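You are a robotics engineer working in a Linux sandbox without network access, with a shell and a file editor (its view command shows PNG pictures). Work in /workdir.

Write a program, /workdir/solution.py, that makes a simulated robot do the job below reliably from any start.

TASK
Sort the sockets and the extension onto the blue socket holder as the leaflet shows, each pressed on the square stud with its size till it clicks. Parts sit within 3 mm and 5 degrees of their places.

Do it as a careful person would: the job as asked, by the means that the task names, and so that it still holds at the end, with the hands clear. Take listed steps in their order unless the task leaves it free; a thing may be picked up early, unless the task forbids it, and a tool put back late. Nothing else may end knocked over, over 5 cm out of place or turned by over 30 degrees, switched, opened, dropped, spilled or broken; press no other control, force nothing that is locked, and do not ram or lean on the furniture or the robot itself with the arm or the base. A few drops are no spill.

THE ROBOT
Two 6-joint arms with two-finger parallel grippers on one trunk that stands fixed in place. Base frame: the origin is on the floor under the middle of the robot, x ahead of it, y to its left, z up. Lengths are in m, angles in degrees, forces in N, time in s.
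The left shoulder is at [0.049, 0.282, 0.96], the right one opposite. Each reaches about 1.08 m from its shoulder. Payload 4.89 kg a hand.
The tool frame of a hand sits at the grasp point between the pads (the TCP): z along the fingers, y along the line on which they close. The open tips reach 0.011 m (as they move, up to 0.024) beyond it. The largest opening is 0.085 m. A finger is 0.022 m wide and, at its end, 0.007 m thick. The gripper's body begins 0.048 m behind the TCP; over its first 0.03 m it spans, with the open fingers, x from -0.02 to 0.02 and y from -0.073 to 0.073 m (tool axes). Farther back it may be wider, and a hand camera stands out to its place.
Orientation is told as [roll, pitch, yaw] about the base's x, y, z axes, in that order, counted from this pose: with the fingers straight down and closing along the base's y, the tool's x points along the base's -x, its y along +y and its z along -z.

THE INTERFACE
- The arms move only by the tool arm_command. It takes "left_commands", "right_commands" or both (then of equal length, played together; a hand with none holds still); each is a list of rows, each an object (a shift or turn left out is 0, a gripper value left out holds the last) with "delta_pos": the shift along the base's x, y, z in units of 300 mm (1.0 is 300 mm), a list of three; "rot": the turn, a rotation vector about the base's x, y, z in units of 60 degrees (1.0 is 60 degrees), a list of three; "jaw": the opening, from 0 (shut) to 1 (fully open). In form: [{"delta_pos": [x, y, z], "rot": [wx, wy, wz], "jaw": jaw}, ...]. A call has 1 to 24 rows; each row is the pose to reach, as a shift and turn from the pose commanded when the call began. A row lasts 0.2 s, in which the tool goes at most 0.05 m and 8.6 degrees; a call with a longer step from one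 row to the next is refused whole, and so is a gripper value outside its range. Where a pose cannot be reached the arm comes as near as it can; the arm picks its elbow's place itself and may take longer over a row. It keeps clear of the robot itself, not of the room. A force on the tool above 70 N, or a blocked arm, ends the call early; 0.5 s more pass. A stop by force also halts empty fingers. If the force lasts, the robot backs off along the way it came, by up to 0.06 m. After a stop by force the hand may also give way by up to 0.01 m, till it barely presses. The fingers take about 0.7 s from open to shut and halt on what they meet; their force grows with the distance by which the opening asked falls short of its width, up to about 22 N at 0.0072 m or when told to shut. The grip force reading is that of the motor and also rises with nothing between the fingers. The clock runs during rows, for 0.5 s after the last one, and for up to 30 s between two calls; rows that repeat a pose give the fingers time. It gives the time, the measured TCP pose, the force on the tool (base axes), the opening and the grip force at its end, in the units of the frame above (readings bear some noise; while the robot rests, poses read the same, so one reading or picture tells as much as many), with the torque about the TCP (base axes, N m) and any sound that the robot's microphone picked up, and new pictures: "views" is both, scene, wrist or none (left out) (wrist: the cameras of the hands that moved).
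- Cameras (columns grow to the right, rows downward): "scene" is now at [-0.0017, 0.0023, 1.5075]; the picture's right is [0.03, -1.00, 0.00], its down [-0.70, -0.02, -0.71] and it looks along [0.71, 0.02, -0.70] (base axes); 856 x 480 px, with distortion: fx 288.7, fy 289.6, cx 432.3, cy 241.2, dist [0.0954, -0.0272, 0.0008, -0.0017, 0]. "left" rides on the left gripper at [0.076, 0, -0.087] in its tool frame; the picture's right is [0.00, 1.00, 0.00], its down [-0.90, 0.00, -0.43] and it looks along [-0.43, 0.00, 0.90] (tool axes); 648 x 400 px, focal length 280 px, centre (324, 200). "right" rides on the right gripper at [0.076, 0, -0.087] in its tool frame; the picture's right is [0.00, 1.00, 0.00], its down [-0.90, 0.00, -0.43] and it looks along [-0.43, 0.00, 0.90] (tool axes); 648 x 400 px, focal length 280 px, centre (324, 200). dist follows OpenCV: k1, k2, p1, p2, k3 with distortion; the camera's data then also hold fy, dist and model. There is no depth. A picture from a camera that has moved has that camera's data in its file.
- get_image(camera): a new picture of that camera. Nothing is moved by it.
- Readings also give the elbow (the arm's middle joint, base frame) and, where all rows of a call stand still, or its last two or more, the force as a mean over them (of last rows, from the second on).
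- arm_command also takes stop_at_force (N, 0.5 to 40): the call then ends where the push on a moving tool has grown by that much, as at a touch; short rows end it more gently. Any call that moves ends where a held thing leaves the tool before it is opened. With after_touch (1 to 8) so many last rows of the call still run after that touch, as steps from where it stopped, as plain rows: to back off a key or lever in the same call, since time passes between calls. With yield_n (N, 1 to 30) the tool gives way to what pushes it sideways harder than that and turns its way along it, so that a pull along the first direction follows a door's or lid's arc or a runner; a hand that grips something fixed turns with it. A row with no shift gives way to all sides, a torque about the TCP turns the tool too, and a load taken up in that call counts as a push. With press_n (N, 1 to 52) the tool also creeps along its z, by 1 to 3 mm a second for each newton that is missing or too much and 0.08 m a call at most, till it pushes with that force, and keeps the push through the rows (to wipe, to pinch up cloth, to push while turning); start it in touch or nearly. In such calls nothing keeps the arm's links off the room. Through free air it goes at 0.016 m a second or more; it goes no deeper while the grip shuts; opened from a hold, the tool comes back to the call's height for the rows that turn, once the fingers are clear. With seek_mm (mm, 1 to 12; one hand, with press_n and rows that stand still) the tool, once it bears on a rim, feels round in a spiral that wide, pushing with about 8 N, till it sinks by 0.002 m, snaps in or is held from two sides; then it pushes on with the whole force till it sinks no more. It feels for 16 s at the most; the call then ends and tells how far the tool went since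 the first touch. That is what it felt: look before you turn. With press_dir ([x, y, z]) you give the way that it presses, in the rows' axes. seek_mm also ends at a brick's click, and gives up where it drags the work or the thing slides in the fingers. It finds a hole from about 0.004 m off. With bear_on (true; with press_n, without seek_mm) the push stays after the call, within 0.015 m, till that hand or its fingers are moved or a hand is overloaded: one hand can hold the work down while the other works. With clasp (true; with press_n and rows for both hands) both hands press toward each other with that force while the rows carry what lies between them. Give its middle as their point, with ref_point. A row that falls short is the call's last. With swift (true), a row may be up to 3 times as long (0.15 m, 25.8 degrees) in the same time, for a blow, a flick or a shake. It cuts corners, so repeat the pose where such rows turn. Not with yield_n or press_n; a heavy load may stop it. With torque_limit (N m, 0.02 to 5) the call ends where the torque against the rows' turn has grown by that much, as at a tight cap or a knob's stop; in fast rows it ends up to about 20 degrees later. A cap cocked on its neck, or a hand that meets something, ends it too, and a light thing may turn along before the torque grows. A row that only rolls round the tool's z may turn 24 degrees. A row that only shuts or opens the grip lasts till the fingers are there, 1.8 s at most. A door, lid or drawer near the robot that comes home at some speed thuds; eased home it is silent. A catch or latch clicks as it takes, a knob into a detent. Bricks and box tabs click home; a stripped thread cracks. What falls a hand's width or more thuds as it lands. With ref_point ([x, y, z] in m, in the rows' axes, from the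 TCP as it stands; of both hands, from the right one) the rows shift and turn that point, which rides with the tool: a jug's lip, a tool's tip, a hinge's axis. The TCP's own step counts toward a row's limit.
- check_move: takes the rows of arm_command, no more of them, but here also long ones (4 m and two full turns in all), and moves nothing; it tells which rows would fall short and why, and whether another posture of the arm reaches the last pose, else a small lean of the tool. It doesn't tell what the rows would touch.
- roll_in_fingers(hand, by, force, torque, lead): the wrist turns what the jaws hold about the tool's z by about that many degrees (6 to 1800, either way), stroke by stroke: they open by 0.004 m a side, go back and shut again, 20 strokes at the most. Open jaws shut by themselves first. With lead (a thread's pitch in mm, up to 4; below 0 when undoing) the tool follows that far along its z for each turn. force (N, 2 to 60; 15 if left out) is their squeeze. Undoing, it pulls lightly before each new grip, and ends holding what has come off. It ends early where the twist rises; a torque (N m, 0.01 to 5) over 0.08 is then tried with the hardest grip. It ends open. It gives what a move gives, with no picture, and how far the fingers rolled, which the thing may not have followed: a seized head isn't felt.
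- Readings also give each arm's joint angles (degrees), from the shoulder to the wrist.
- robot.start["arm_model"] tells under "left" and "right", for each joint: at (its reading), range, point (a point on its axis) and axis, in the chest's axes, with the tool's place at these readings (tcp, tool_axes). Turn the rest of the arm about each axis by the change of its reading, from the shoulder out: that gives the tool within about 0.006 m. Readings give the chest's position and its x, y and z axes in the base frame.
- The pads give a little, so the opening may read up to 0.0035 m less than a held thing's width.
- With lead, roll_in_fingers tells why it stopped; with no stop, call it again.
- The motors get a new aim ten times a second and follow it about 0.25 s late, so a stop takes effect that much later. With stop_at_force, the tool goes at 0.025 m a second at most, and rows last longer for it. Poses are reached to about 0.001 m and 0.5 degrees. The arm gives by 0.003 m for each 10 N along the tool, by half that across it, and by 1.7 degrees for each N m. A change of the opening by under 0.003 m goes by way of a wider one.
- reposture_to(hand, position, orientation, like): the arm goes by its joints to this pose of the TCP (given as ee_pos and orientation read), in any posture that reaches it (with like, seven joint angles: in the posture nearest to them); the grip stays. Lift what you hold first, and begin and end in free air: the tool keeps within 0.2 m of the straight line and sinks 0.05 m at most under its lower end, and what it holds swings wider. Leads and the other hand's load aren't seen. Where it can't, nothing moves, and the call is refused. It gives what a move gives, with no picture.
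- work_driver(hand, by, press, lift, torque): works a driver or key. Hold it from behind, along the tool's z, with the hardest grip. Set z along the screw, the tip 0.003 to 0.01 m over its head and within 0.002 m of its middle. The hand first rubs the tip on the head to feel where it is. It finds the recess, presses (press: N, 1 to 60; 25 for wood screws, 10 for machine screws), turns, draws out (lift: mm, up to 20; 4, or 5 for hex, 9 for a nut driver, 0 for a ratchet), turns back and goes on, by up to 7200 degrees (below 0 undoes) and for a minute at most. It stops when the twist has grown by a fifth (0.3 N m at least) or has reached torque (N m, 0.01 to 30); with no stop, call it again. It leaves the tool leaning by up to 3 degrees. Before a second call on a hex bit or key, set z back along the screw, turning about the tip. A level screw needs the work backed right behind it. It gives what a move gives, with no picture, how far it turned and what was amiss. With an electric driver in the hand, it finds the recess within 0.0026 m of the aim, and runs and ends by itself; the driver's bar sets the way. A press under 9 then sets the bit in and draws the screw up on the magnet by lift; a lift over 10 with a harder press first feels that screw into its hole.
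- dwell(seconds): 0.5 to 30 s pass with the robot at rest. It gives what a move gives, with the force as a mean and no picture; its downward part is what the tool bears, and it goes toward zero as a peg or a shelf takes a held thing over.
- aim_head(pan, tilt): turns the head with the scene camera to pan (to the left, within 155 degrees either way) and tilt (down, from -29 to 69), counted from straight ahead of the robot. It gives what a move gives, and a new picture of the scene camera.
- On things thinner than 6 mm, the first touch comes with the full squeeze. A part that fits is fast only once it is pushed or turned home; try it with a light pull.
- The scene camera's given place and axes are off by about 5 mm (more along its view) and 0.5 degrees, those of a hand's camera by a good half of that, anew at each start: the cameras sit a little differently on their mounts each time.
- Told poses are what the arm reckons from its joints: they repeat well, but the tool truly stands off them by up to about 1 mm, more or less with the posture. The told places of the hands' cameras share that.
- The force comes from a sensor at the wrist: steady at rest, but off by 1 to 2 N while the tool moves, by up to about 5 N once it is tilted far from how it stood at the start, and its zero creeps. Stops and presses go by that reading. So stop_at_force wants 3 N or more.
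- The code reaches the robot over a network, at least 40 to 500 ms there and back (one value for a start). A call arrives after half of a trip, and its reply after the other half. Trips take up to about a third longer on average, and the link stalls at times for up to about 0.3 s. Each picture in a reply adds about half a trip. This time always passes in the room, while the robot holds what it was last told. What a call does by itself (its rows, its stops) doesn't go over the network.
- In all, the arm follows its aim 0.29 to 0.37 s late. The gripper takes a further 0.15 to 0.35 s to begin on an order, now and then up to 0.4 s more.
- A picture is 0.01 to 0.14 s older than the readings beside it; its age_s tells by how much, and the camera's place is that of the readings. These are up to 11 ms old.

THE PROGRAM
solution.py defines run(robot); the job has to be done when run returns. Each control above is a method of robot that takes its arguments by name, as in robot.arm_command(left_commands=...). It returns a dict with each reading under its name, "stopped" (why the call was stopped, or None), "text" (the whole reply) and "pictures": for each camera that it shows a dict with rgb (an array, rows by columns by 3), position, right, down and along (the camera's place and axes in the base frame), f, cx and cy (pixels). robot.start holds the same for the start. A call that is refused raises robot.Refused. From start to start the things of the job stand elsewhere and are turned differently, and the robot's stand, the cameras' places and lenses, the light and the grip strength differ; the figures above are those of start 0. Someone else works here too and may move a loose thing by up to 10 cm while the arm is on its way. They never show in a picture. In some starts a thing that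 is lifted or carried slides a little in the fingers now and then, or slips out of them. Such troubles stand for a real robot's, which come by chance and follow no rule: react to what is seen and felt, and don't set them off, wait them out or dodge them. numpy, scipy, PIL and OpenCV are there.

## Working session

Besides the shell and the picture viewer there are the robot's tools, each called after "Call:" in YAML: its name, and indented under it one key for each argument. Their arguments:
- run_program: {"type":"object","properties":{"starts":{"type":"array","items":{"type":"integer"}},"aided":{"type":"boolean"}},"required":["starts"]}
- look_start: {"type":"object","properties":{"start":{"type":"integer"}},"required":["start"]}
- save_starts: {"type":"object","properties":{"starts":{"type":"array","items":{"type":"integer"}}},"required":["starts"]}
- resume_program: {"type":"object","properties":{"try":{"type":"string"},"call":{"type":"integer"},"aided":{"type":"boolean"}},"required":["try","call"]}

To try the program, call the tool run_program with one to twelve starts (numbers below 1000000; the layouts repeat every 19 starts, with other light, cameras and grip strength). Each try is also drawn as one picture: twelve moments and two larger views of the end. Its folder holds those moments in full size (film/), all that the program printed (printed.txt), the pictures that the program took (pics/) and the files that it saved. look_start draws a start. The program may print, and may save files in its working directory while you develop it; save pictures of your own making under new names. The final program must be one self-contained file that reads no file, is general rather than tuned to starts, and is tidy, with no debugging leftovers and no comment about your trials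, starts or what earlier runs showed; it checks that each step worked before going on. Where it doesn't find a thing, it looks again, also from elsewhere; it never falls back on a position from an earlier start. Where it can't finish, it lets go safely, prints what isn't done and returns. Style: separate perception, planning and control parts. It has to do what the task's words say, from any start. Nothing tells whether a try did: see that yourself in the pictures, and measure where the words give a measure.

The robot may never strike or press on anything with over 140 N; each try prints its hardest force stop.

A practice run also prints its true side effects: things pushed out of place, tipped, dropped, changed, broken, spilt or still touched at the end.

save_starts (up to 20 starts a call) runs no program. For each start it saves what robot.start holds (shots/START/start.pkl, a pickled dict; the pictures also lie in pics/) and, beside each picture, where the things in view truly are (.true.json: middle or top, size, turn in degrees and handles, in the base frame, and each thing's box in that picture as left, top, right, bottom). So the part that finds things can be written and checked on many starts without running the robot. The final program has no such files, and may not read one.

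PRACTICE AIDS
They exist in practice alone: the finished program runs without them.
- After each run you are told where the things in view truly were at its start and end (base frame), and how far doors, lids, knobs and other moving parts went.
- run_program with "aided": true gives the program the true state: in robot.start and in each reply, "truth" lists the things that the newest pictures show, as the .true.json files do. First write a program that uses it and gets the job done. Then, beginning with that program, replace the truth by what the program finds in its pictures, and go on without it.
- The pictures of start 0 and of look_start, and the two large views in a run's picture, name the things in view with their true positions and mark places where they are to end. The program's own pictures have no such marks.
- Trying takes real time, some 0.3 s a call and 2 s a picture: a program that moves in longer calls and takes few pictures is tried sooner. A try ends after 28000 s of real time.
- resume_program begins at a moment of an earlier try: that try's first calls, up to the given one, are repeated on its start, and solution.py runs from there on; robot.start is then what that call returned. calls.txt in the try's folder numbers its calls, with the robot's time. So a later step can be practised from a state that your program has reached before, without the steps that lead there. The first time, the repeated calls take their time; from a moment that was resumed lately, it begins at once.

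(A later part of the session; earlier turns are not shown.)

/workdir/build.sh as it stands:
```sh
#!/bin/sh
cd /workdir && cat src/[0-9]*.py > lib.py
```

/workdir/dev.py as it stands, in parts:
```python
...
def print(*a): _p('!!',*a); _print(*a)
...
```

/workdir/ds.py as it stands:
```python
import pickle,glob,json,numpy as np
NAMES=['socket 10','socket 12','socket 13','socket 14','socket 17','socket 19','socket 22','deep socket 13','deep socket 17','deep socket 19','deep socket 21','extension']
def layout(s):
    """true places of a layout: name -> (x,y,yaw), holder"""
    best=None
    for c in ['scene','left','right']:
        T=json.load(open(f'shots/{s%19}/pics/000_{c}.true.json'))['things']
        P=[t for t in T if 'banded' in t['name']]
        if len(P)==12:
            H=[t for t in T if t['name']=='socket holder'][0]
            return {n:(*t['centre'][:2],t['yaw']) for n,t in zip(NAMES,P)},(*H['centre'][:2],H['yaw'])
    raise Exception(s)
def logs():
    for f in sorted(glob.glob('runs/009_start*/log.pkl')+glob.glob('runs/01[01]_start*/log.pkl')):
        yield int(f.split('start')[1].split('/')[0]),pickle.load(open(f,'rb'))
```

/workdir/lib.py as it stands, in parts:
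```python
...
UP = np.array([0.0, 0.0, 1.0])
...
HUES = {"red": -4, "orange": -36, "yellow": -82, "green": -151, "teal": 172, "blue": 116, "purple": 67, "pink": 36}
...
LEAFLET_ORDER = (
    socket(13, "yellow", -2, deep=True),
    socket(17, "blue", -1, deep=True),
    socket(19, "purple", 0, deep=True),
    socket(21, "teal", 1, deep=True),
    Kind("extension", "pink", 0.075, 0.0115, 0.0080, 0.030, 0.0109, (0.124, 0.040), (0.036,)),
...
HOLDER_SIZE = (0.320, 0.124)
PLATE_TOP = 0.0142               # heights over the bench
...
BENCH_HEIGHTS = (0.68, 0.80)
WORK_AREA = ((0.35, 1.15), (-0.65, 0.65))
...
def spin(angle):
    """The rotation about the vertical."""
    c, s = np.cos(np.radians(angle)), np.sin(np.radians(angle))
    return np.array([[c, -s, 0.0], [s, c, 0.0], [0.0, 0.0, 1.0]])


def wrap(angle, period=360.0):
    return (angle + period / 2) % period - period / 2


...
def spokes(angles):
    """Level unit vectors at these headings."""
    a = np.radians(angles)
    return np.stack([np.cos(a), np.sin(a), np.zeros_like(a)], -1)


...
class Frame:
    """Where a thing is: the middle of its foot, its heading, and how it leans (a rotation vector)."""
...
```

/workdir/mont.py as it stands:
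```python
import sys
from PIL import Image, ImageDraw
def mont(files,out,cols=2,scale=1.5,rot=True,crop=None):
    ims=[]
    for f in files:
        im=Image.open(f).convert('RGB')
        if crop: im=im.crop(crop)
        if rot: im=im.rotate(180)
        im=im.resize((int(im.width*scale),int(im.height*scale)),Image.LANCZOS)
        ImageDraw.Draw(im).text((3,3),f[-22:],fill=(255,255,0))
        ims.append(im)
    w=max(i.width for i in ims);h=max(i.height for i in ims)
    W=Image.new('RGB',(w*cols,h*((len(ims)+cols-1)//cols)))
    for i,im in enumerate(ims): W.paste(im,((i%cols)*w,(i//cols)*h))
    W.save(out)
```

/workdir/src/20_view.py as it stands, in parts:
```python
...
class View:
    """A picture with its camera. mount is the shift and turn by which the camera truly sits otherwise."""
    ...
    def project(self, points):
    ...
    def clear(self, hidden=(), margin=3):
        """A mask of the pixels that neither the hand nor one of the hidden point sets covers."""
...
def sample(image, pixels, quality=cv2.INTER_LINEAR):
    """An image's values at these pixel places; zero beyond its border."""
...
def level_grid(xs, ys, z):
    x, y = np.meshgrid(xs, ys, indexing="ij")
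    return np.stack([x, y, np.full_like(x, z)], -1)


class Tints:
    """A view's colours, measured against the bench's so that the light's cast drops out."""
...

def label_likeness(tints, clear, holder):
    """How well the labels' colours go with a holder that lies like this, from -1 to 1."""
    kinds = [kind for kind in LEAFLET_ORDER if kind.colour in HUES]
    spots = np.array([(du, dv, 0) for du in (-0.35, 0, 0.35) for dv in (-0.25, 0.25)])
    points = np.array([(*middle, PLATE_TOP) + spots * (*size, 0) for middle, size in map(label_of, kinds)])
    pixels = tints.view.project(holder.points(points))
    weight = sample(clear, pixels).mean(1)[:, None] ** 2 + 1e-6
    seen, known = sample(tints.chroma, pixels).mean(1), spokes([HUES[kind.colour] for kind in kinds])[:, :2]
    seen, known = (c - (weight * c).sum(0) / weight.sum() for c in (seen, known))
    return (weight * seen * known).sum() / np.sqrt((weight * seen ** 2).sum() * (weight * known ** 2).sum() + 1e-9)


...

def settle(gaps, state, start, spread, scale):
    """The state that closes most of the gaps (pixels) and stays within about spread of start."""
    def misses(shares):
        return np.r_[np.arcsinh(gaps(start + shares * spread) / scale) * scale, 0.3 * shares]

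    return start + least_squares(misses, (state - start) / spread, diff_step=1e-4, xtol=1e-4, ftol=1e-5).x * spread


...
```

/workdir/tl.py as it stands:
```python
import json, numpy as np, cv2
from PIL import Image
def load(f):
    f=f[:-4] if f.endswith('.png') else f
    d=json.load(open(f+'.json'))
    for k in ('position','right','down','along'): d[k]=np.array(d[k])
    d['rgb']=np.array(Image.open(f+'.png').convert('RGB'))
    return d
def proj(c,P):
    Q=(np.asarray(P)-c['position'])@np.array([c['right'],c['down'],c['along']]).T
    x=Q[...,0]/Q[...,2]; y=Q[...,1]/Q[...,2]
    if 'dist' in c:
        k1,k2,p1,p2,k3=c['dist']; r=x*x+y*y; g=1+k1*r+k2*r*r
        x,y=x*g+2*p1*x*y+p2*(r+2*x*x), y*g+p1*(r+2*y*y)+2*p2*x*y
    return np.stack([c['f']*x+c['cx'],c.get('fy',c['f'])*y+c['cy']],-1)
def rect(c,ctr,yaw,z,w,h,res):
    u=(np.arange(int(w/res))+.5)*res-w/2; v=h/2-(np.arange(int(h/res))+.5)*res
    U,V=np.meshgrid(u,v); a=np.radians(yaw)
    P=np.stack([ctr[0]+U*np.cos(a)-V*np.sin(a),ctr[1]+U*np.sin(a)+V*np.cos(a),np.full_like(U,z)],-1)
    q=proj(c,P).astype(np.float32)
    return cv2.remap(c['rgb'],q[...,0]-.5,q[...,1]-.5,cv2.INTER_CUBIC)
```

View /workdir/pics/a.png

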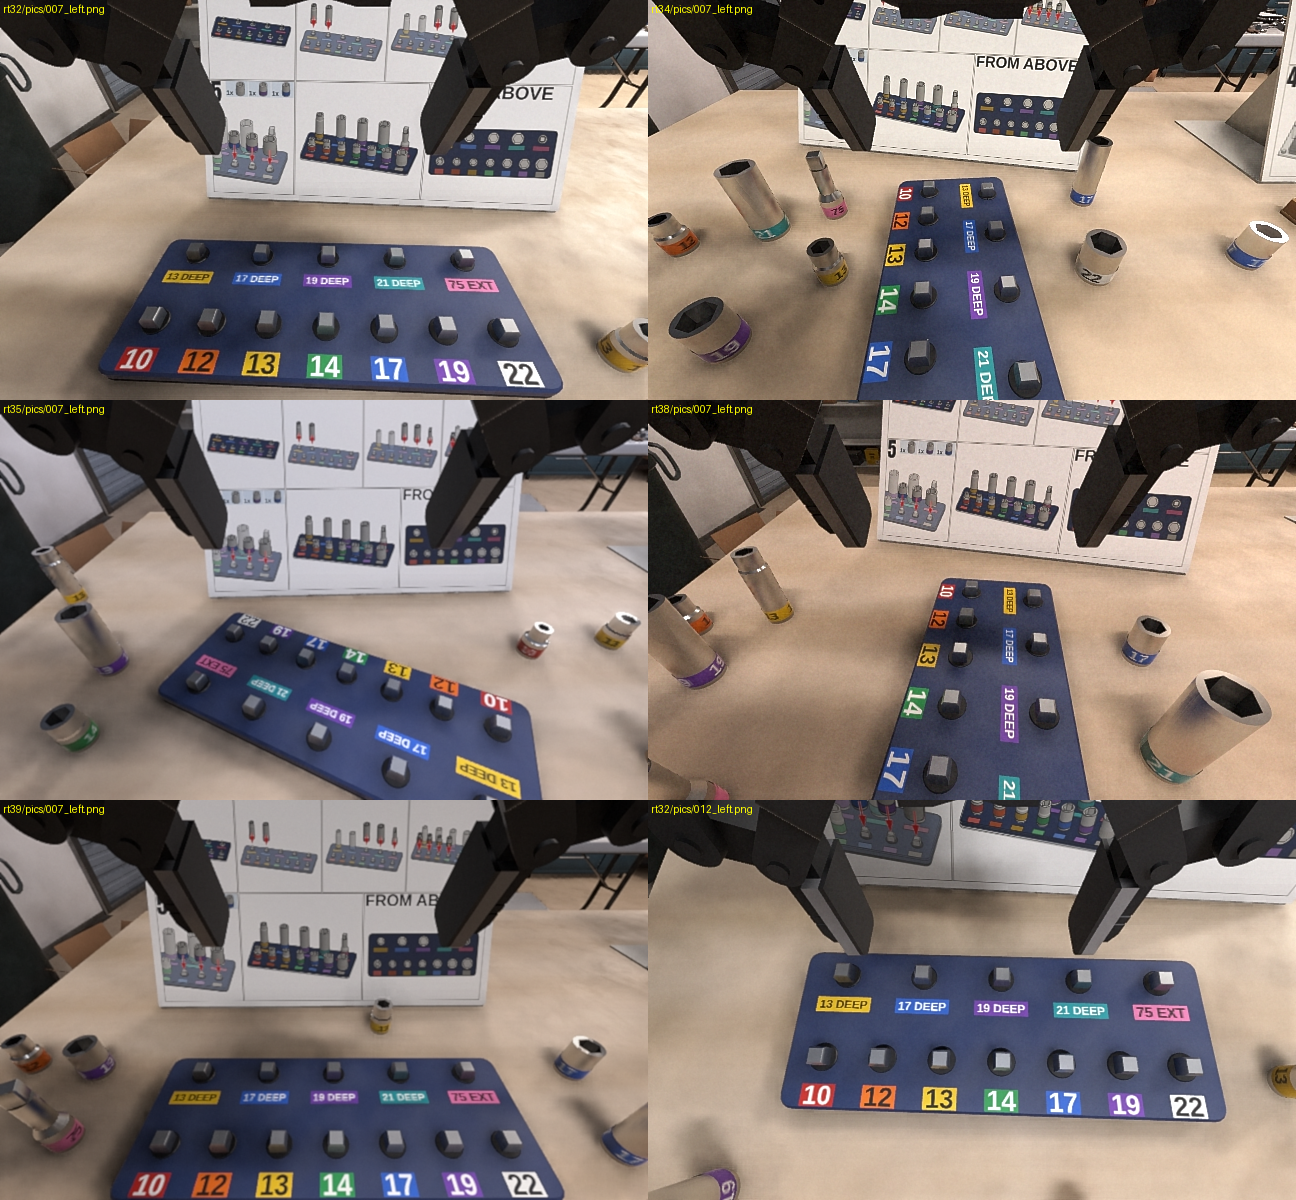

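```bash
cd /workdir && for s in 33 36 37; do echo == $s; grep -n -B6 -A3 'left the tool\|slipped\|HEARD' runs/014_start$s/dev.txt | grep -v 'holder \[' | cut -c1-190 | head -42; grep -c CHANGED runs/014_start$s/dev.txt; done
```

```text
== 33
214-[331]    standing (([-0.2, -0.2,  0.5]), (-1.8)) 0.89
215-[334]    standing (([ 0.3, -0.1, -0.2]), (-13.9)) 0.9
216-[334] socket 17 plan right tilt 0 yaw -15.0 foot [ 0.   0.  32.1] cost 2.0 spot None at [ 849.3 -105.1  740.2]
217-[337]    settle [-0.3  0.1  0. ]
218-[339]    standing (([ 0.1, -0.1,  0.3]), (-0.7)) 0.65
219-[341]    grip [-4.1  0.6 34.1] -1.8 -61.8 q 0.6 w 0.0252 CHANGED
220:[342] HEARD thud
221:[343] STOP stopped in row 1 (right hand): the held thing left the tool; the commanded pose is now the measured one
222:[343] !! socket 17: the right arm was stopped in row 1 (right hand): the held thing left the tool; the commanded pose is now the measured one
223-[346]    standing (([-0.1,  0.1,  0.1]), (-18.1)) 0.88
224-[346] socket 19 plan right tilt 0 yaw 10.0 foot [ 0.  0. 32.] cost 0.2 spot None at [600.9  40.1 740.5]
225-[349]    settle [0.4 0.  0.4]
3
== 36
82-[139]    standing (([ 0.2,  0.1, -0.5]), (29.4)) 0.85
83-[141]    standing (([-0.7,  0.2,  1.2]), (-10.6)) 0.79
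84-[141] extension plan left tilt 0 yaw 25.0 foot [ 0.   0.  60.5] cost 0.9 spot None at [886.3 276.2 741.5]
85-[144]    settle [-0.9  0.4 -0.2]
86-[146]    standing (([ 0.4, -0.3, -1.2]), (-1.5)) 0.67
87-[148]    grip [-0.7  0.6 61.6] 0.0 -53.5 q 0.67 w 0.0168 
88:[151] !! extension: it slipped out of the fingers
89:[152] STOP stopped in row 1 (left hand): the held thing left the tool; the commanded pose is now the measured one
90-[152] Traceback (most recent call last):
91-  File "solution.py", line 1352, in run
92-    self.handle(kind)
--
101-                ~~~~~~~~~~^^^^^^^^^^^^^^^^^
102-  File "solution.py", line 1257, in bring
103-    grip = self.watch_grip(arm, view, grip)
104-  File "solution.py", line 1390, in g
105-    r=f(*a,**k); after(r,*a,**k); return r
106-  File "solution.py", line 1162, in watch_grip
107:    raise Dropped("it slipped out of the fingers")
108:<run_path>.Dropped: it slipped out of the fingers
109-
110-During handling of the above exception, another exception occurred:
111-
--
121-    ~~~~~~~~~^^^^^^^^^^^^^^
122-  File "solution.py", line 1220, in lift
123-    arm.move(arm.pose.at_height(max(arm.pose.at[2], self.bench.height + CARRY_HEIGHT)), step=0.025)
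124-    ~~~~~~~~^^^^^^^^^^^^^^^^^^^^^^^^^^^^^^^^^^^^^^^^^^^^^^^^^^^^^^^^^^^^^^^^^^^^^^^^^^^^^^^^^^^^^^^
125-  File "solution.py", line 986, in move
126-    raise Trouble(f"the {self.side} arm was {self.reply['stopped']}")
127:<run_path>.Trouble: the left arm was stopped in row 1 (left hand): the held thing left the tool; the commanded pose is now the measured one
128-
0
== 37
20-[66]    standing (([ 0.3, -0.1,  0.6]), (-0.5)) 0.94
21-[68]    standing (([ 1.2, -1.3,  1.1]), (23.3)) 0.94
22-[68] deep socket 17 plan left tilt 10 yaw -30.0 foot [ 7.6  0.  57.5] cost 3.0 spot None at [ 744.2 -174.3  740.9]
23-[70]    settle [-0.1 -0.1 -0.6]
24-[72]    standing (([-0. , -0. , -0.4]), (-0.4)) 0.88
25-[74]    grip [ 7.6 -0.3 57.7] 9.8 -52.3 q 0.89 w 0.0254 
26:[75] STOP stopped in row 8 (left hand): the held thing left the tool; the commanded pose is now the measured one
27:[75] !! deep socket 17: the left arm was stopped in row 8 (left hand): the held thing left the tool; the commanded pose is now the measured one
28-[78]    standing (([-0.9, -0.7,  1. ]), (9.8)) 0.89
29-[78] deep socket 19 plan left tilt 20 yaw 0.0 foot [15.   0.  55.3] cost 3.3 spot None at [983.1 317.3 740.8]
30-[80]    settle [0.1 0.2 0. ]
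--
117-[202]    standing (([-0. ,  0. , -0.1]), (29.0)) 0.94
118-[205]    standing (([ 0.1, -0. , -0. ]), (-9.0)) 0.88
119-[205] socket 13 plan right tilt 0 yaw -10.0 foot [ 0.   0.  31.3] cost 1.6 spot None at [ 811.1 -154.   739.8]
120-[207]    settle [ 0.1  0.1 -0. ]
121-[209]    standing (([-0.7, -0.2,  0.8]), (0.2)) 0.78
122-[211]    grip [ 0.5 -0.4 30.6] -0.7 -60.8 q 0.67 w 0.0226 
123:[212] STOP stopped in row 9 (right hand): the held thing left the tool; the commanded pose is now the measured one
124:[212] !! socket 13: the right arm was stopped in row 9 (right hand): the held thing left the tool; the commanded pose is now the measured one
125-[216]    standing (([-0.3,  0.3,  1. ]), (10.5)) 0.96
126-[216] socket 14 plan left tilt 0 yaw 5.0 foot [ 0.   0.  31.3] cost 0.2 spot None at [596.7  26.3 740.8]
127-[219]    settle [-0.7  0.1  0.2]
2
```

```bash
cd /workdir && cat > t12.py <<'E'
import pickle,numpy as np,sys
np.set_printoptions(precision=3,suppress=True,linewidth=200)
def show(run,side,a,b):
    C=pickle.load(open(f'runs/{run}/calls.pkl','rb'))
    for i in range(a,b+1):
        name,k,o=C[i-1]
        rows=k.get(side+'_commands',[])
        print(i,name,len(rows),np.array(rows[-1]['delta_pos'])*.3 if rows else '',o.get('time'),o.get(side+'_ee_pos'),o.get(side+'_gripper_width'),o.get(side+'_grasp_force'),o.get(side+'_wrist_force'),o.get('heard'),(o.get('stopped') or '')[:25])
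if __name__=='__main__':
    show('014_start33','right',338,344);print()
    show('014_start36','left',147,152);print()
    show('014_start37','left',73,76);print()
    show('014_start37','right',210,213)
E
python3 t12.py; for s in 33 37; do grep CHANGED runs/014_start$s/dev.txt; grep TRY runs/014_start$s/dev.txt | awk '{printf "%s ",$5}'; echo;done
```

```text
338 arm_command 21 [ 0.     0.    -0.103] 747.3 [0.8488, -0.1046, 0.7725] 0.038 0.0 [0.0, -0.9, 0.9] None 
339 get_image 0  None None None None None None 
340 arm_command 2 [0. 0. 0.] 749.4 [0.8488, -0.1046, 0.7724] 0.0252 33.9 [0.5, -0.9, 0.7] None 
341 get_image 0  None None None None None None 
342 arm_command 9 [0.    0.    0.153] 755.6 [0.8489, -0.1046, 0.9251] 0.0 27.3 [0.1, -0.4, 0.4] thud 
343 arm_command 6 [-0.127 -0.017  0.   ] 756.5 [0.8488, -0.1048, 0.9243] 0.0 27.3 [0.6, -0.5, 0.3] None stopped in row 1 (right h
344 arm_command 3 [0.    0.    0.001] 758.0 [0.8489, -0.1047, 0.9259] 0.0 26.7 [0.8, -0.2, 0.2] None 

147 arm_command 2 [0. 0. 0.] 319.0 [0.886, 0.2764, 0.8017] 0.0168 28.8 [0.4, 1.1, 0.8] None 
148 get_image 0  None None None None None None 
149 arm_command 7 [0.    0.    0.124] 323.4 [0.886, 0.2766, 0.925] 0.0168 28.4 [-0.7, 1.2, -2.0] None 
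150 arm_command 7 [-0.14  -0.123  0.   ] 325.8 [0.746, 0.1541, 0.9252] 0.0 23.6 [0.0, 0.9, 0.7] None 
151 get_image 0  None None None None None None 
152 arm_command 1 [0. 0. 0.] 326.9 [0.7459, 0.1541, 0.9254] 0.0 23.7 [0.1, 0.8, 1.1] None stopped in row 1 (left ha

73 arm_command 2 [0. 0. 0.] 167.1 [0.7423, -0.1729, 0.7987] 0.0254 31.8 [0.4, 0.3, 0.0] None 
74 get_image 0  None None None None None None 
75 arm_command 8 [0.    0.    0.127] 169.8 [0.7421, -0.173, 0.9186] 0.0 26.1 [-0.4, -0.2, -0.1] None stopped in row 8 (left ha
76 arm_command 3 [0.    0.    0.007] 171.3 [0.7421, -0.1732, 0.926] 0.0 25.2 [-0.2, 0.2, -1.0] None 

210 arm_command 2 [0. 0. 0.] 459.5 [0.8115, -0.1538, 0.7711] 0.0226 32.0 [0.3, 0.2, -0.2] None 
211 get_image 0  None None None None None None 
212 arm_command 9 [0.    0.    0.155] 465.1 [0.8112, -0.1541, 0.9186] 0.0 25.9 [1.3, 0.7, -0.9] None stopped in row 9 (right h
213 arm_command 3 [0.    0.    0.007] 466.5 [0.8109, -0.1539, 0.9257] 0.0 26.0 [1.2, 1.0, -0.7] None 
[94]    grip [ 1.3  0.4 64.7] 2.5 -11.7 q 0.79 w 0.0248 CHANGED
[273]    grip [ 0.   0.1 32.7] -0.0 2.2 q 0.9 w 0.0224 CHANGED
[341]    grip [-4.1  0.6 34.1] -1.8 -61.8 q 0.6 w 0.0252 CHANGED
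4.3 0.9 -2.3 0.3 0.6 -0.2 4.5 1.2 4.8 4.4 5.9 4.2 0.6 4.3 0.6 0.3 4.6 0.7 4.0 1.3 1.0 4.8 0.9 4.1 
[195]    grip [-0.5 -0.9 32.6] -0.5 0.1 q 0.97 w 0.0226 CHANGED
[345]    grip [ 8.4 -0.2 38.8] 20.0 -37.6 q 0.81 w 0.0312 CHANGED
4.5 0.8 4.1 1.0 4.5 5.6 4.0 4.2 4.3 1.3 1.5 3.9 1.0 0.7 4.6 0.4 -1.7 4.1 
```

```bash
cd /workdir && python3 - <<'E'
import pickle
C=pickle.load(open('runs/014_start37/calls.pkl','rb'))
n=0
for i,(name,k,o) in enumerate(C):
    t=o.get('truth')
    if t and i>212:
        T=t if isinstance(t,list) else t.get('things',t)
        for x in T:
            if 'banded' in x['name'] and x['centre'][2]<.755 and n<2: print(i,name,k,x); n+=1
E
sed -n '/\[8[0-9]\]\|\[9[0-9]\]\|\[10[0-9]\]/p' runs/014_start33/dev.txt | grep -v 'holder' | cut -c1-120; sed -n '/\[18[5-9]\]\|\[19[0-9]\]/p' runs/014_start37/dev.txt | grep -v 'holder' | cut -c1-120; cat t1.py
```

```text
213 arm_command {'right_commands': [{'delta_pos': [-0.046571428571428417, -0.04355952380952377, 0.014805313228521596], 'rot': [-9.851490648134105e-06, -5.87037406769533e-05, 0.0057736017439098], 'jaw': 0.0}, {'delta_pos': [-0.13971428571428562, -0.13067857142857142, 0.04441593968556442], 'rot': [-2.848949905009593e-05, -0.00017628883948239333, 0.017320805186861847], 'jaw': 0.0}, {'delta_pos': [-0.23285714285714282, -0.21779761904761905, 0.07402656614260725], 'rot': [-4.570632151747619e-05, -0.0002941036118580856, 0.02886800849520714], 'jaw': 0.0}, {'delta_pos': [-0.326, -0.30491666666666667, 0.10363719259965043], 'rot': [-6.150049145957644e-05, -0.00041213947758027926, 0.04041521157919336], 'jaw': 0.0}, {'delta_pos': [-0.4191428571428572, -0.3920357142857142, 0.13324781905669325], 'rot': [-7.587054210695224e-05, -0.0005303878553794129, 0.0519624143490462], 'jaw': 0.0}, {'delta_pos': [-0.5122857142857145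, -0.47915476190476197, 0.16285844551373607], 'rot': [-8.881500643988318e-05, -0.0006488401625215755, 0.06350961671496075], 'jaw': 0.0}, {'delta_pos': [-0.6054285714285716, -0.5662738095238097, 0.1924690719707789], 'rot': [-0.00010033241711681026, -0.000767487814389754, 0.07505681858709276], 'jaw': 0.0}, {'delta_pos': [-0.6985714285714288, -0.6533928571428572, 0.2220796984278221], 'rot': [-0.00011042130640272893, -0.0008863222240648004, 0.08660401987554972], 'jaw': 0.0}, {'delta_pos': [-0.7917142857142856, -0.7405119047619048, 0.2516903248848649], 'rot': [-0.0001190802060975278, -0.0010053348019060681, 0.09815122049038218], 'jaw': 0.0}, {'delta_pos': [-0.8848571428571432, -0.8276309523809525, 0.28130095134190813], 'rot': [-0.00012630764746426318, -0.0011245169551316466, 0.10969842034157508], 'jaw': 0.0}, {'delta_pos': [-0.978, -0.9147500000000002, 0.31091157779895057], 'rot': [-0.00013210216115735755, -0.0012438600873981326, 0.12124561933903859], 'jaw': 0.0}, {'delta_pos': [-1.0711428571428572, -1.0018690476190477, 0.3405222042559938], 'rot': [-0.00013646227715071287, -0.001363355598379888, 0.1327928173925997], 'jaw': 0.0}, {'delta_pos': [-1.1642857142857146, -1.0889880952380953, 0.37013283071303693], 'rot': [-0.00013938652466572688, -0.001482994883347706, 0.1443400144119931], 'jaw': 0.0}, {'delta_pos': [-1.2574285714285716, -1.1761071428571428, 0.3997434571700794], 'rot': [-0.00014087343209920295, -0.0016027693327468333, 0.15588721030685232], 'jaw': 0.0}, {'delta_pos': [-1.3040000000000003, -1.2196666666666667, 0.414548770398601], 'rot': [-0.00014107742316612302, -0.001662704552198789, 0.1616608078043122], 'jaw': 0.0}, {'delta_pos': [-1.3040000000000003, -1.2196666666666667, 0.414548770398601], 'rot': [-0.00014107742316612302, -0.001662704552198789, 0.1616608078043122],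 'jaw': 0.0}]} {'name': 'banded short socket', 'centre': [0.811, -0.196, 0.752], 'size': [0.023, 0.023, 0.038], 'yaw': -3.0, 'tilt': 90, 'foot_top_z': [0.736, 0.767]}
214 arm_command {'left_commands': [{'delta_pos': [0.02107142857142863, -0.058809523809523576, -0.014805313228521596], 'rot': [0.0, 0.0, -0.0029761904761904765], 'jaw': 0.6235294117647058}, {'delta_pos': [0.06321428571428571, -0.17642857142857127, -0.04441593968556405], 'rot': [0.0, 0.0, -0.008928571428571428], 'jaw': 0.6235294117647058}, {'delta_pos': [0.10535714285714297, -0.2940476190476188, -0.07402656614260725], 'rot': [0.0, 0.0, -0.01488095238095238], 'jaw': 0.6235294117647058}, {'delta_pos': [0.14750000000000024, -0.4116666666666661, -0.10363719259965043], 'rot': [0.0, 0.0, -0.020833333333333332], 'jaw': 0.6235294117647058}, {'delta_pos': [0.1896428571428575, -0.5292857142857137, -0.1332478190566929], 'rot': [0.0, 0.0, -0.026785714285714288], 'jaw': 0.6235294117647058}, {'delta_pos': [0.23178571428571457, -0.6469047619047612, -0.16285844551373607], 'rot': [0.0, 0.0, -0.03273809523809524], 'jaw': 0.6235294117647058}, {'delta_pos': [0.27392857142857163, -0.7645238095238087, -0.1924690719707789], 'rot': [0.0, 0.0, -0.03869047619047619], 'jaw': 0.6235294117647058}, {'delta_pos': [0.3160714285714289, -0.8821428571428562, -0.2220796984278221], 'rot': [0.0, 0.0, -0.04464285714285714], 'jaw': 0.6235294117647058}, {'delta_pos': [0.35821428571428615, -0.9997619047619035, -0.2516903248848649], 'rot': [0.0, 0.0, -0.0505952380952381], 'jaw': 0.6235294117647058}, {'delta_pos': [0.4003571428571434, -1.1173809523809513, -0.28130095134190775], 'rot': [0.0, 0.0, -0.056547619047619055], 'jaw': 0.6235294117647058}, {'delta_pos': [0.44250000000000034, -1.2349999999999988, -0.31091157779895057], 'rot': [0.0, 0.0, -0.06249999999999999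], 'jaw': 0.6235294117647058}, {'delta_pos': [0.4846428571428576, -1.352619047619046, -0.3405222042559938], 'rot': [0.0, 0.0, -0.06845238095238095], 'jaw': 0.6235294117647058}, {'delta_pos': [0.5267857142857149, -1.4702380952380938, -0.3701328307130366], 'rot': [0.0, 0.0, -0.07440476190476192], 'jaw': 0.6235294117647058}, {'delta_pos': [0.5689285714285721, -1.587857142857141, -0.3997434571700794], 'rot': [0.0, 0.0, -0.08035714285714284], 'jaw': 0.6235294117647058}, {'delta_pos': [0.5900000000000007, -1.646666666666665, -0.414548770398601], 'rot': [0.0, 0.0, -0.08333333333333331], 'jaw': 0.6235294117647058}, {'delta_pos': [0.5900000000000007, -1.646666666666665, -0.4562154370652675], 'rot': [0.0, 0.0, -0.08333333333333331], 'jaw': 0.6235294117647058}, {'delta_pos': [0.5900000000000007, -1.646666666666665, -0.5395487703986009], 'rot': [0.0, 0.0, -0.08333333333333331], 'jaw': 0.6235294117647058}, {'delta_pos': [0.5900000000000007, -1.646666666666665, -0.5812154370652675], 'rot': [0.0, 0.0, -0.08333333333333331], 'jaw': 0.6235294117647058}, {'delta_pos': [0.5900000000000007, -1.646666666666665, -0.5812154370652675], 'rot': [0.0, 0.0, -0.08333333333333331], 'jaw': 0.6235294117647058}]} {'name': 'banded short socket', 'centre': [0.811, -0.196, 0.752], 'size': [0.023, 0.023, 0.038], 'yaw': -3.0, 'tilt': 90, 'foot_top_z': [0.736, 0.767]}
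[81]    grip [ 1.  -0.2 58.2] 0.4 -15.7 q 0.89 w 0.0252 
[82]    settle [-0.  -0.1  0.4]
[83]   TRY -75.4  depth 0.9 off [-0.2  0.5]
[86]    grip [ 0.2  0.4 58.6] 0.1 -15.3 q 0.82 w 0.0252 
[89]    grip [ 0.8  0.7 58.2] 0.3 -15.6 q 0.83 w 0.0252 
[90]    settle [ 0.2 -0.2  0.6]
[91]   TRY 74.8  depth -2.3 off [-0.2 -0.1]
[94]    grip [ 1.3  0.4 64.7] 2.5 -11.7 q 0.79 w 0.0248 CHANGED
[97]    grip [ 1.6  0.6 64.8] 2.7 -11.7 q 0.88 w 0.0248 
[99]    settle [-0.4  0.7  0.2]
[100]   TRY 48.6  depth 0.3 off [-0.6 -0.2]
[103]    grip [ 1.6  0.5 64.7] 2.6 -11.8 q 0.83 w 0.0248 
[106]    grip [ 1.7  0.3 64.8] 2.7 -11.7 q 0.89 w 0.0248 
[108]    settle [-0.6 -0.2  0.2]
[109]   TRY 18.6  depth 0.6 off [-0.6 -0.3]
[185]    settle [-0.1  0.2  0.3]
[187]    standing (([-0.4,  0.1,  0.1]), (0.3)) 0.86
[189]    grip [ 0.7 -0.7 31.8] 0.5 0.0 q 0.86 w 0.0226 
[192]    grip [ 0.2  0.3 31.8] 0.4 0.1 q 0.85 w 0.0226 
[195]    grip [-0.5 -0.9 32.6] -0.5 0.1 q 0.97 w 0.0226 CHANGED
[197]    settle [-0.7  0.5  0.4]
[198]   TRY 4.6  depth 4.2 off [0.1 0. ]
[199]   PRESS snap [ 0.6 -0.  -3.6]
import lib
from lib import *
from ds import *
import time,sys
np.set_printoptions(precision=2,suppress=True,linewidth=200)
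CAL={}
for s,log in logs():
    P,H=layout(s); t0=time.time()
    for side in SIDES:
      for G in ((1.0,) if len(sys.argv)>1 else (.5,1.,2.)):
        if len(sys.argv)==1 and (s not in (20,21,25,30) or side=='left'): continue
        lib.GAMMA=G
        V=[View(r['pictures'][side],opening=.085) for tag,sd,ok,r in log['views'] if tag=='calib' and sd==side]
        V+=[View(r['pictures'][side],opening=.085) for tag,sd,ok,r in log['views'] if tag=='survey' and sd==side][3:5]
        g=Frame(np.array([*H[:2],.74]),H[2]); t0=time.time()
        f,m=fit_holder(V,g,calibrate=True,reaches=(8,5,3,2,2))
        print(s,side[0],G,f and ((f.foot-[*H[:2],.74])*1e3,round(wrap(f.yaw-H[2]),2)),m[:3]*1e3,np.degrees(m[3:]),fit_holder.info,round(time.time()-t0,1))
        CAL[s,side]=(f and (f.foot,f.yaw),m)
pickle.dump(CAL,open('cal.pkl','wb'))
```

```bash
cd /workdir && python3 - <<'E'
def between(f,a,b,new):
    s=open(f).read(); i=s.index(a); j=s.index(b,i); open(f,'w').write(s[:i]+new+s[j:])
between('src/20_view.py','def label_likeness','def settle(','''def label_likeness(tints, clear, feet, yaw):
    """How strongly and how purely the labels' colours go with a holder on each of these feet."""
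    kinds = [kind for kind in LEAFLET_ORDER if kind.colour in HUES]
    spots = np.array([(du, dv, 0) for du in (-0.4, 0, 0.4) for dv in (-0.35, 0.35)])
    points = np.array([(*middle, PLATE_TOP) + spots * (*size, 0) for middle, size in map(label_of, kinds)])
    pixels = tints.view.project(feet[:, None, None] + points @ spin(yaw).T)
    weight = sample(clear, pixels).mean(2)[..., None] ** 2 + 1e-6
    seen = sample(np.clip(tints.chroma, -0.8, 0.8), pixels).mean(2)
    known = spokes([HUES[kind.colour] for kind in kinds])[None, :, :2]
    seen, known = (c - (weight * c).sum(1, keepdims=True) / weight.sum(1, keepdims=True) for c in (seen, known))
    together, *apart = ((weight * a * b).sum((1, 2)) for a, b in ((seen, known), (seen, seen), (known, known)))
    return together / len(kinds), together / np.sqrt(apart[0] * apart[1] + 1e-9)


def find_plate(looks, heights, area):
    """The frame at which the holder's blue plate best covers what is blue in all these looks."""
    cell, half = 0.005, 38
    plates = [np.clip((tints.chroma[..., 1] - tints.chroma[..., 0] - 0.45) / 0.25, -1, 1) * clear for tints, clear in looks]
    xs, ys = (np.arange(low - half * cell, high + half * cell, cell) for low, high in area)
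    offsets = level_grid(*[np.arange(-half, half + 1) * cell] * 2, 0.0)
    maps = [np.mean([sample(plate, tints.view.project(level_grid(xs, ys, z + PLATE_TOP / 2)))
                     for plate, (tints, _) in zip(plates, looks)], 0) for z in heights]
    best_score, best = 0.15, None
    for yaw in np.arange(0, 180, 4.0):
        beyond = (np.abs((offsets @ spin(yaw))[..., :2]) - np.array(HOLDER_SIZE) / 2).max(-1)
        template = (np.clip(-beyond / cell, -1, 1) * (beyond < 0.02)).astype(np.float32)
        for z, above in zip(heights, maps):
            scores = cv2.matchTemplate(above, template, cv2.TM_CCORR) / np.abs(template).sum()
            i, j = np.unravel_index(scores.argmax(), scores.shape)
            if scores[i, j] > best_score:
                best_score, best = scores[i, j], Frame(np.array([xs[i + half], ys[j + half], z]), yaw)
    return best


def find_holder(views, heights, near=None, hidden=()):
    """Search pictures for the holder, on a bench between these heights; None if it isn't there."""
    looks = [(Tints(view, np.mean(heights)), view.clear(hidden)) for view in views]
    area = WORK_AREA if near is None else [(middle - 0.14, middle + 0.14) for middle in near[:2]]
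    plate = find_plate(looks, np.linspace(*heights, 1 + int(np.ceil(np.ptp(heights) / 0.03))), area)
    if plate is None:
        return None

    def improved(holder, spans, turns):
        shifts = np.stack(np.meshgrid(*spans), -1).reshape(-1, 3) @ spin(holder.yaw).T
        sight = views[0].position - holder.foot
        feet = holder.foot + shifts + shifts[:, 2:] * (sight / sight[2] - UP)
        scores = np.mean([[label_likeness(*look, feet, holder.yaw + turn) for turn in turns] for look in looks], 0)
        turn, place = np.unravel_index(scores[:, 0].argmax(), scores[:, 0].shape)
        return scores[turn, :, place], Frame(feet[place], wrap(holder.yaw + turns[turn]))

    rises = np.unique(np.clip(np.arange(-0.045, 0.046, 0.015) + plate.foot[2], *heights)) - plate.foot[2]
    wide = (np.arange(-0.056, 0.057, 0.008), np.arange(-0.012, 0.013, 0.006), rises)
    ways = [improved(Frame(plate.foot, plate.yaw + turn), wide, (-2, 2)) for turn in (0, 180)]
    _, holder = max(ways, key=lambda way: way[0][0])
    steps = np.arange(-0.004, 0.005, 0.002)
    for _ in range(2):
        (_, purity), holder = improved(holder, (steps, steps, 2 * steps * (np.ptp(heights) > 0)), (-1, 0, 1))
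    find_holder.info=(np.round([w[0][0] for w in ways],2),round(float(purity),2))
    return holder if purity > 0.6 else None


''')
E
./build.sh; cat > t13.py <<'E'
from lib import *
from ds import *
import tl,time
np.set_printoptions(precision=2,suppress=True,linewidth=200)
def err(f,H): return f and ('%4.0f %4.0f %4.0f %4.1f'%(*((f.foot-[*H[:2],.74])*1e3),wrap(f.yaw-H[2])))
S=[]
for s,log in logs():
    cal=[r['pictures'][sd] for tag,sd,ok,r in log['views'] if tag=='calib' and sd=='left']
    sc=sorted(glob.glob(f'runs/0*_start{s}/pics/*scene.png'))
    sc=[f for f in sc if '000_' not in f and '/013' not in f]
    if cal and sc: S.append((s,tl.load(sc[0]),cal))
for s in range(32,40):
    f=sorted(glob.glob(f'runs/014_start{s}/pics/*left.png'))
    S.append((s,tl.load(f'runs/014_start{s}/pics/004_scene.png'),[tl.load(x) for x in f[1:(2 if s in(34,38,39) else 5)]]))
for s,sc,cal in S:
    P,H=layout(s); t0=time.time(); v=View(sc)
    a=find_holder([v],BENCH_HEIGHTS); ia=find_holder.info; t1=time.time()
    W=[View(c,opening=.085) for c in cal]
    b=find_holder(W[:1],BENCH_HEIGHTS,a.foot); ib=find_holder.info; t2=time.time()
    c=find_holder(W,BENCH_HEIGHTS,a.foot); t3=time.time()
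    print(s,err(a,H),ia[1],'|',err(b,H),ib[1],'|',err(c,H),find_holder.info[1],len(W),'t %.1f %.1f %.1f'%(t1-t0,t2-t1,t3-t2))
E
python3 t13.py
```

```text
19   47   -5  -19  0.0 0.96 |    1   -1    0  0.0 0.99 |    2   -0    0  0.0 0.97 3 t 1.1 0.7 1.2
20   21    0  -23  0.0 0.98 |   -1    1    0  0.0 0.98 |   -1   -2    0  0.0 0.97 3 t 0.9 0.4 0.6
21   21   -7  -29  0.0 0.97 |    1    3    0  0.0 0.99 |   -1    0   -4  0.0 0.97 3 t 0.5 0.4 0.5
22   10    7   -7  0.0 0.98 |    1   -1   -3 -1.0 0.99 |    0   -0    0 -1.0 0.99 3 t 0.8 0.7 1.3
23    5    9   -4  1.0 0.98 |    1   -2    0  0.0 0.98 |    1    1    0  0.0 0.99 3 t 0.9 0.7 0.9
24    5   -1   -8  1.0 0.96 |    1   -1    0  0.0 0.99 |    3    0    0  1.0 0.97 3 t 0.9 0.4 0.9
25   11    8  -19  1.0 0.98 |   -1    0    4  0.0 0.99 |   -2   -1    4 -1.0 0.98 3 t 0.8 0.4 0.6
26   19    8    1  0.0 0.97 |    2   -3   -4  0.0 1.0 |    3   -1   -4  1.0 0.98 3 t 0.8 0.5 0.6
27    9   10    1  0.0 0.98 |    3   -1    0  0.0 0.99 |   -0    1    4  0.0 0.98 3 t 0.8 0.6 0.6
28    5   -5    0  0.0 0.98 |   -2   -3   -8  0.0 0.99 |   -1   -1   -4  0.0 0.99 3 t 1.0 0.8 0.6Traceback (most recent call last):
  File "/workdir/t13.py", line 19, in <module>
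    b=find_holder(W[:1],BENCH_HEIGHTS,a.foot); ib=find_holder.info; t2=time.time()
                                      ^^^^^^
AttributeError: 'NoneType' object has no attribute 'foot'
```

```bash
cd /workdir && sed -i 's/    W=\[View(c,opening=.085) for c in cal\]/    W=[View(c,opening=.085) for c in cal]\n    if a is None: print(s,"head failed",ia); a=Frame(np.array([*H[:2],.74]))/' t13.py && python3 t13.py | tail -13; ls runs/010_start29/pics/*scene.png; python3 -c "
from mont import *
import glob
mont(sorted(glob.glob('runs/010_start29/pics/*scene.png'))[1:2],'pics/a.png',cols=1,scale=2,rot=False,crop=(200,120,650,360))"
```

```text
28    5   -5    0  0.0 0.98 |   -2   -3   -8  0.0 0.99 |   -1   -1   -4  0.0 0.99 3 t 0.6 0.5 0.7
29 head failed (array([0.04, 0.01]), 0.33)
29    0    0    0 87.0 0.33 |    0   -0   -4 -1.0 0.98 |    0    3    0  0.0 0.98 3 t 0.6 0.4 0.7
30   13    1  -26  1.0 0.98 |   -2   -1    0  0.0 0.99 |   -1    1    0  1.0 0.97 3 t 0.7 0.4 0.6
31    3    7   -8  0.0 0.98 |    2   -2    0  0.0 0.98 |    1    0    4  0.0 0.97 3 t 0.6 0.4 0.6
32    9    1  -23  0.0 0.98 |    0    1    0  0.0 0.98 |    0    1    0  0.0 0.98 4 t 0.6 0.5 0.8
33    7    5    7  0.0 0.98 |    3   -1    0  0.0 0.99 |    3   -1    0  1.0 0.98 4 t 0.5 0.4 0.7
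34   13   -6  -11  0.0 0.98 |    8    2   -7  0.0 0.98 |    8    2   -7  0.0 0.98 1 t 0.6 0.4 0.4
35   21    4  -29  1.0 0.98 |   -0   -4    0  0.0 0.97 |   -2   -2    4  1.0 0.98 4 t 0.6 0.5 0.7
36   12   -3  -23  1.0 0.98 |    2   -3   -4  0.0 0.99 |    1   -3   -4  1.0 0.97 4 t 1.0 0.5 0.8
37    0    0    8  0.0 0.98 |   -1   -2    4  0.0 0.99 |    1   -2    4  1.0 0.99 4 t 1.0 0.6 0.7
38   25    7  -19  1.0 0.98 |   -0    1    4  0.0 0.97 |   -0    1    4  0.0 0.97 1 t 0.5 0.4 0.4
39   18   10  -11  1.0 0.98 |   -6   -3    8  0.0 0.98 |   -6   -3    8  0.0 0.98 1 t 0.7 0.8 0.8
runs/010_start29/pics/000_scene.png
runs/010_start29/pics/004_scene.png
```

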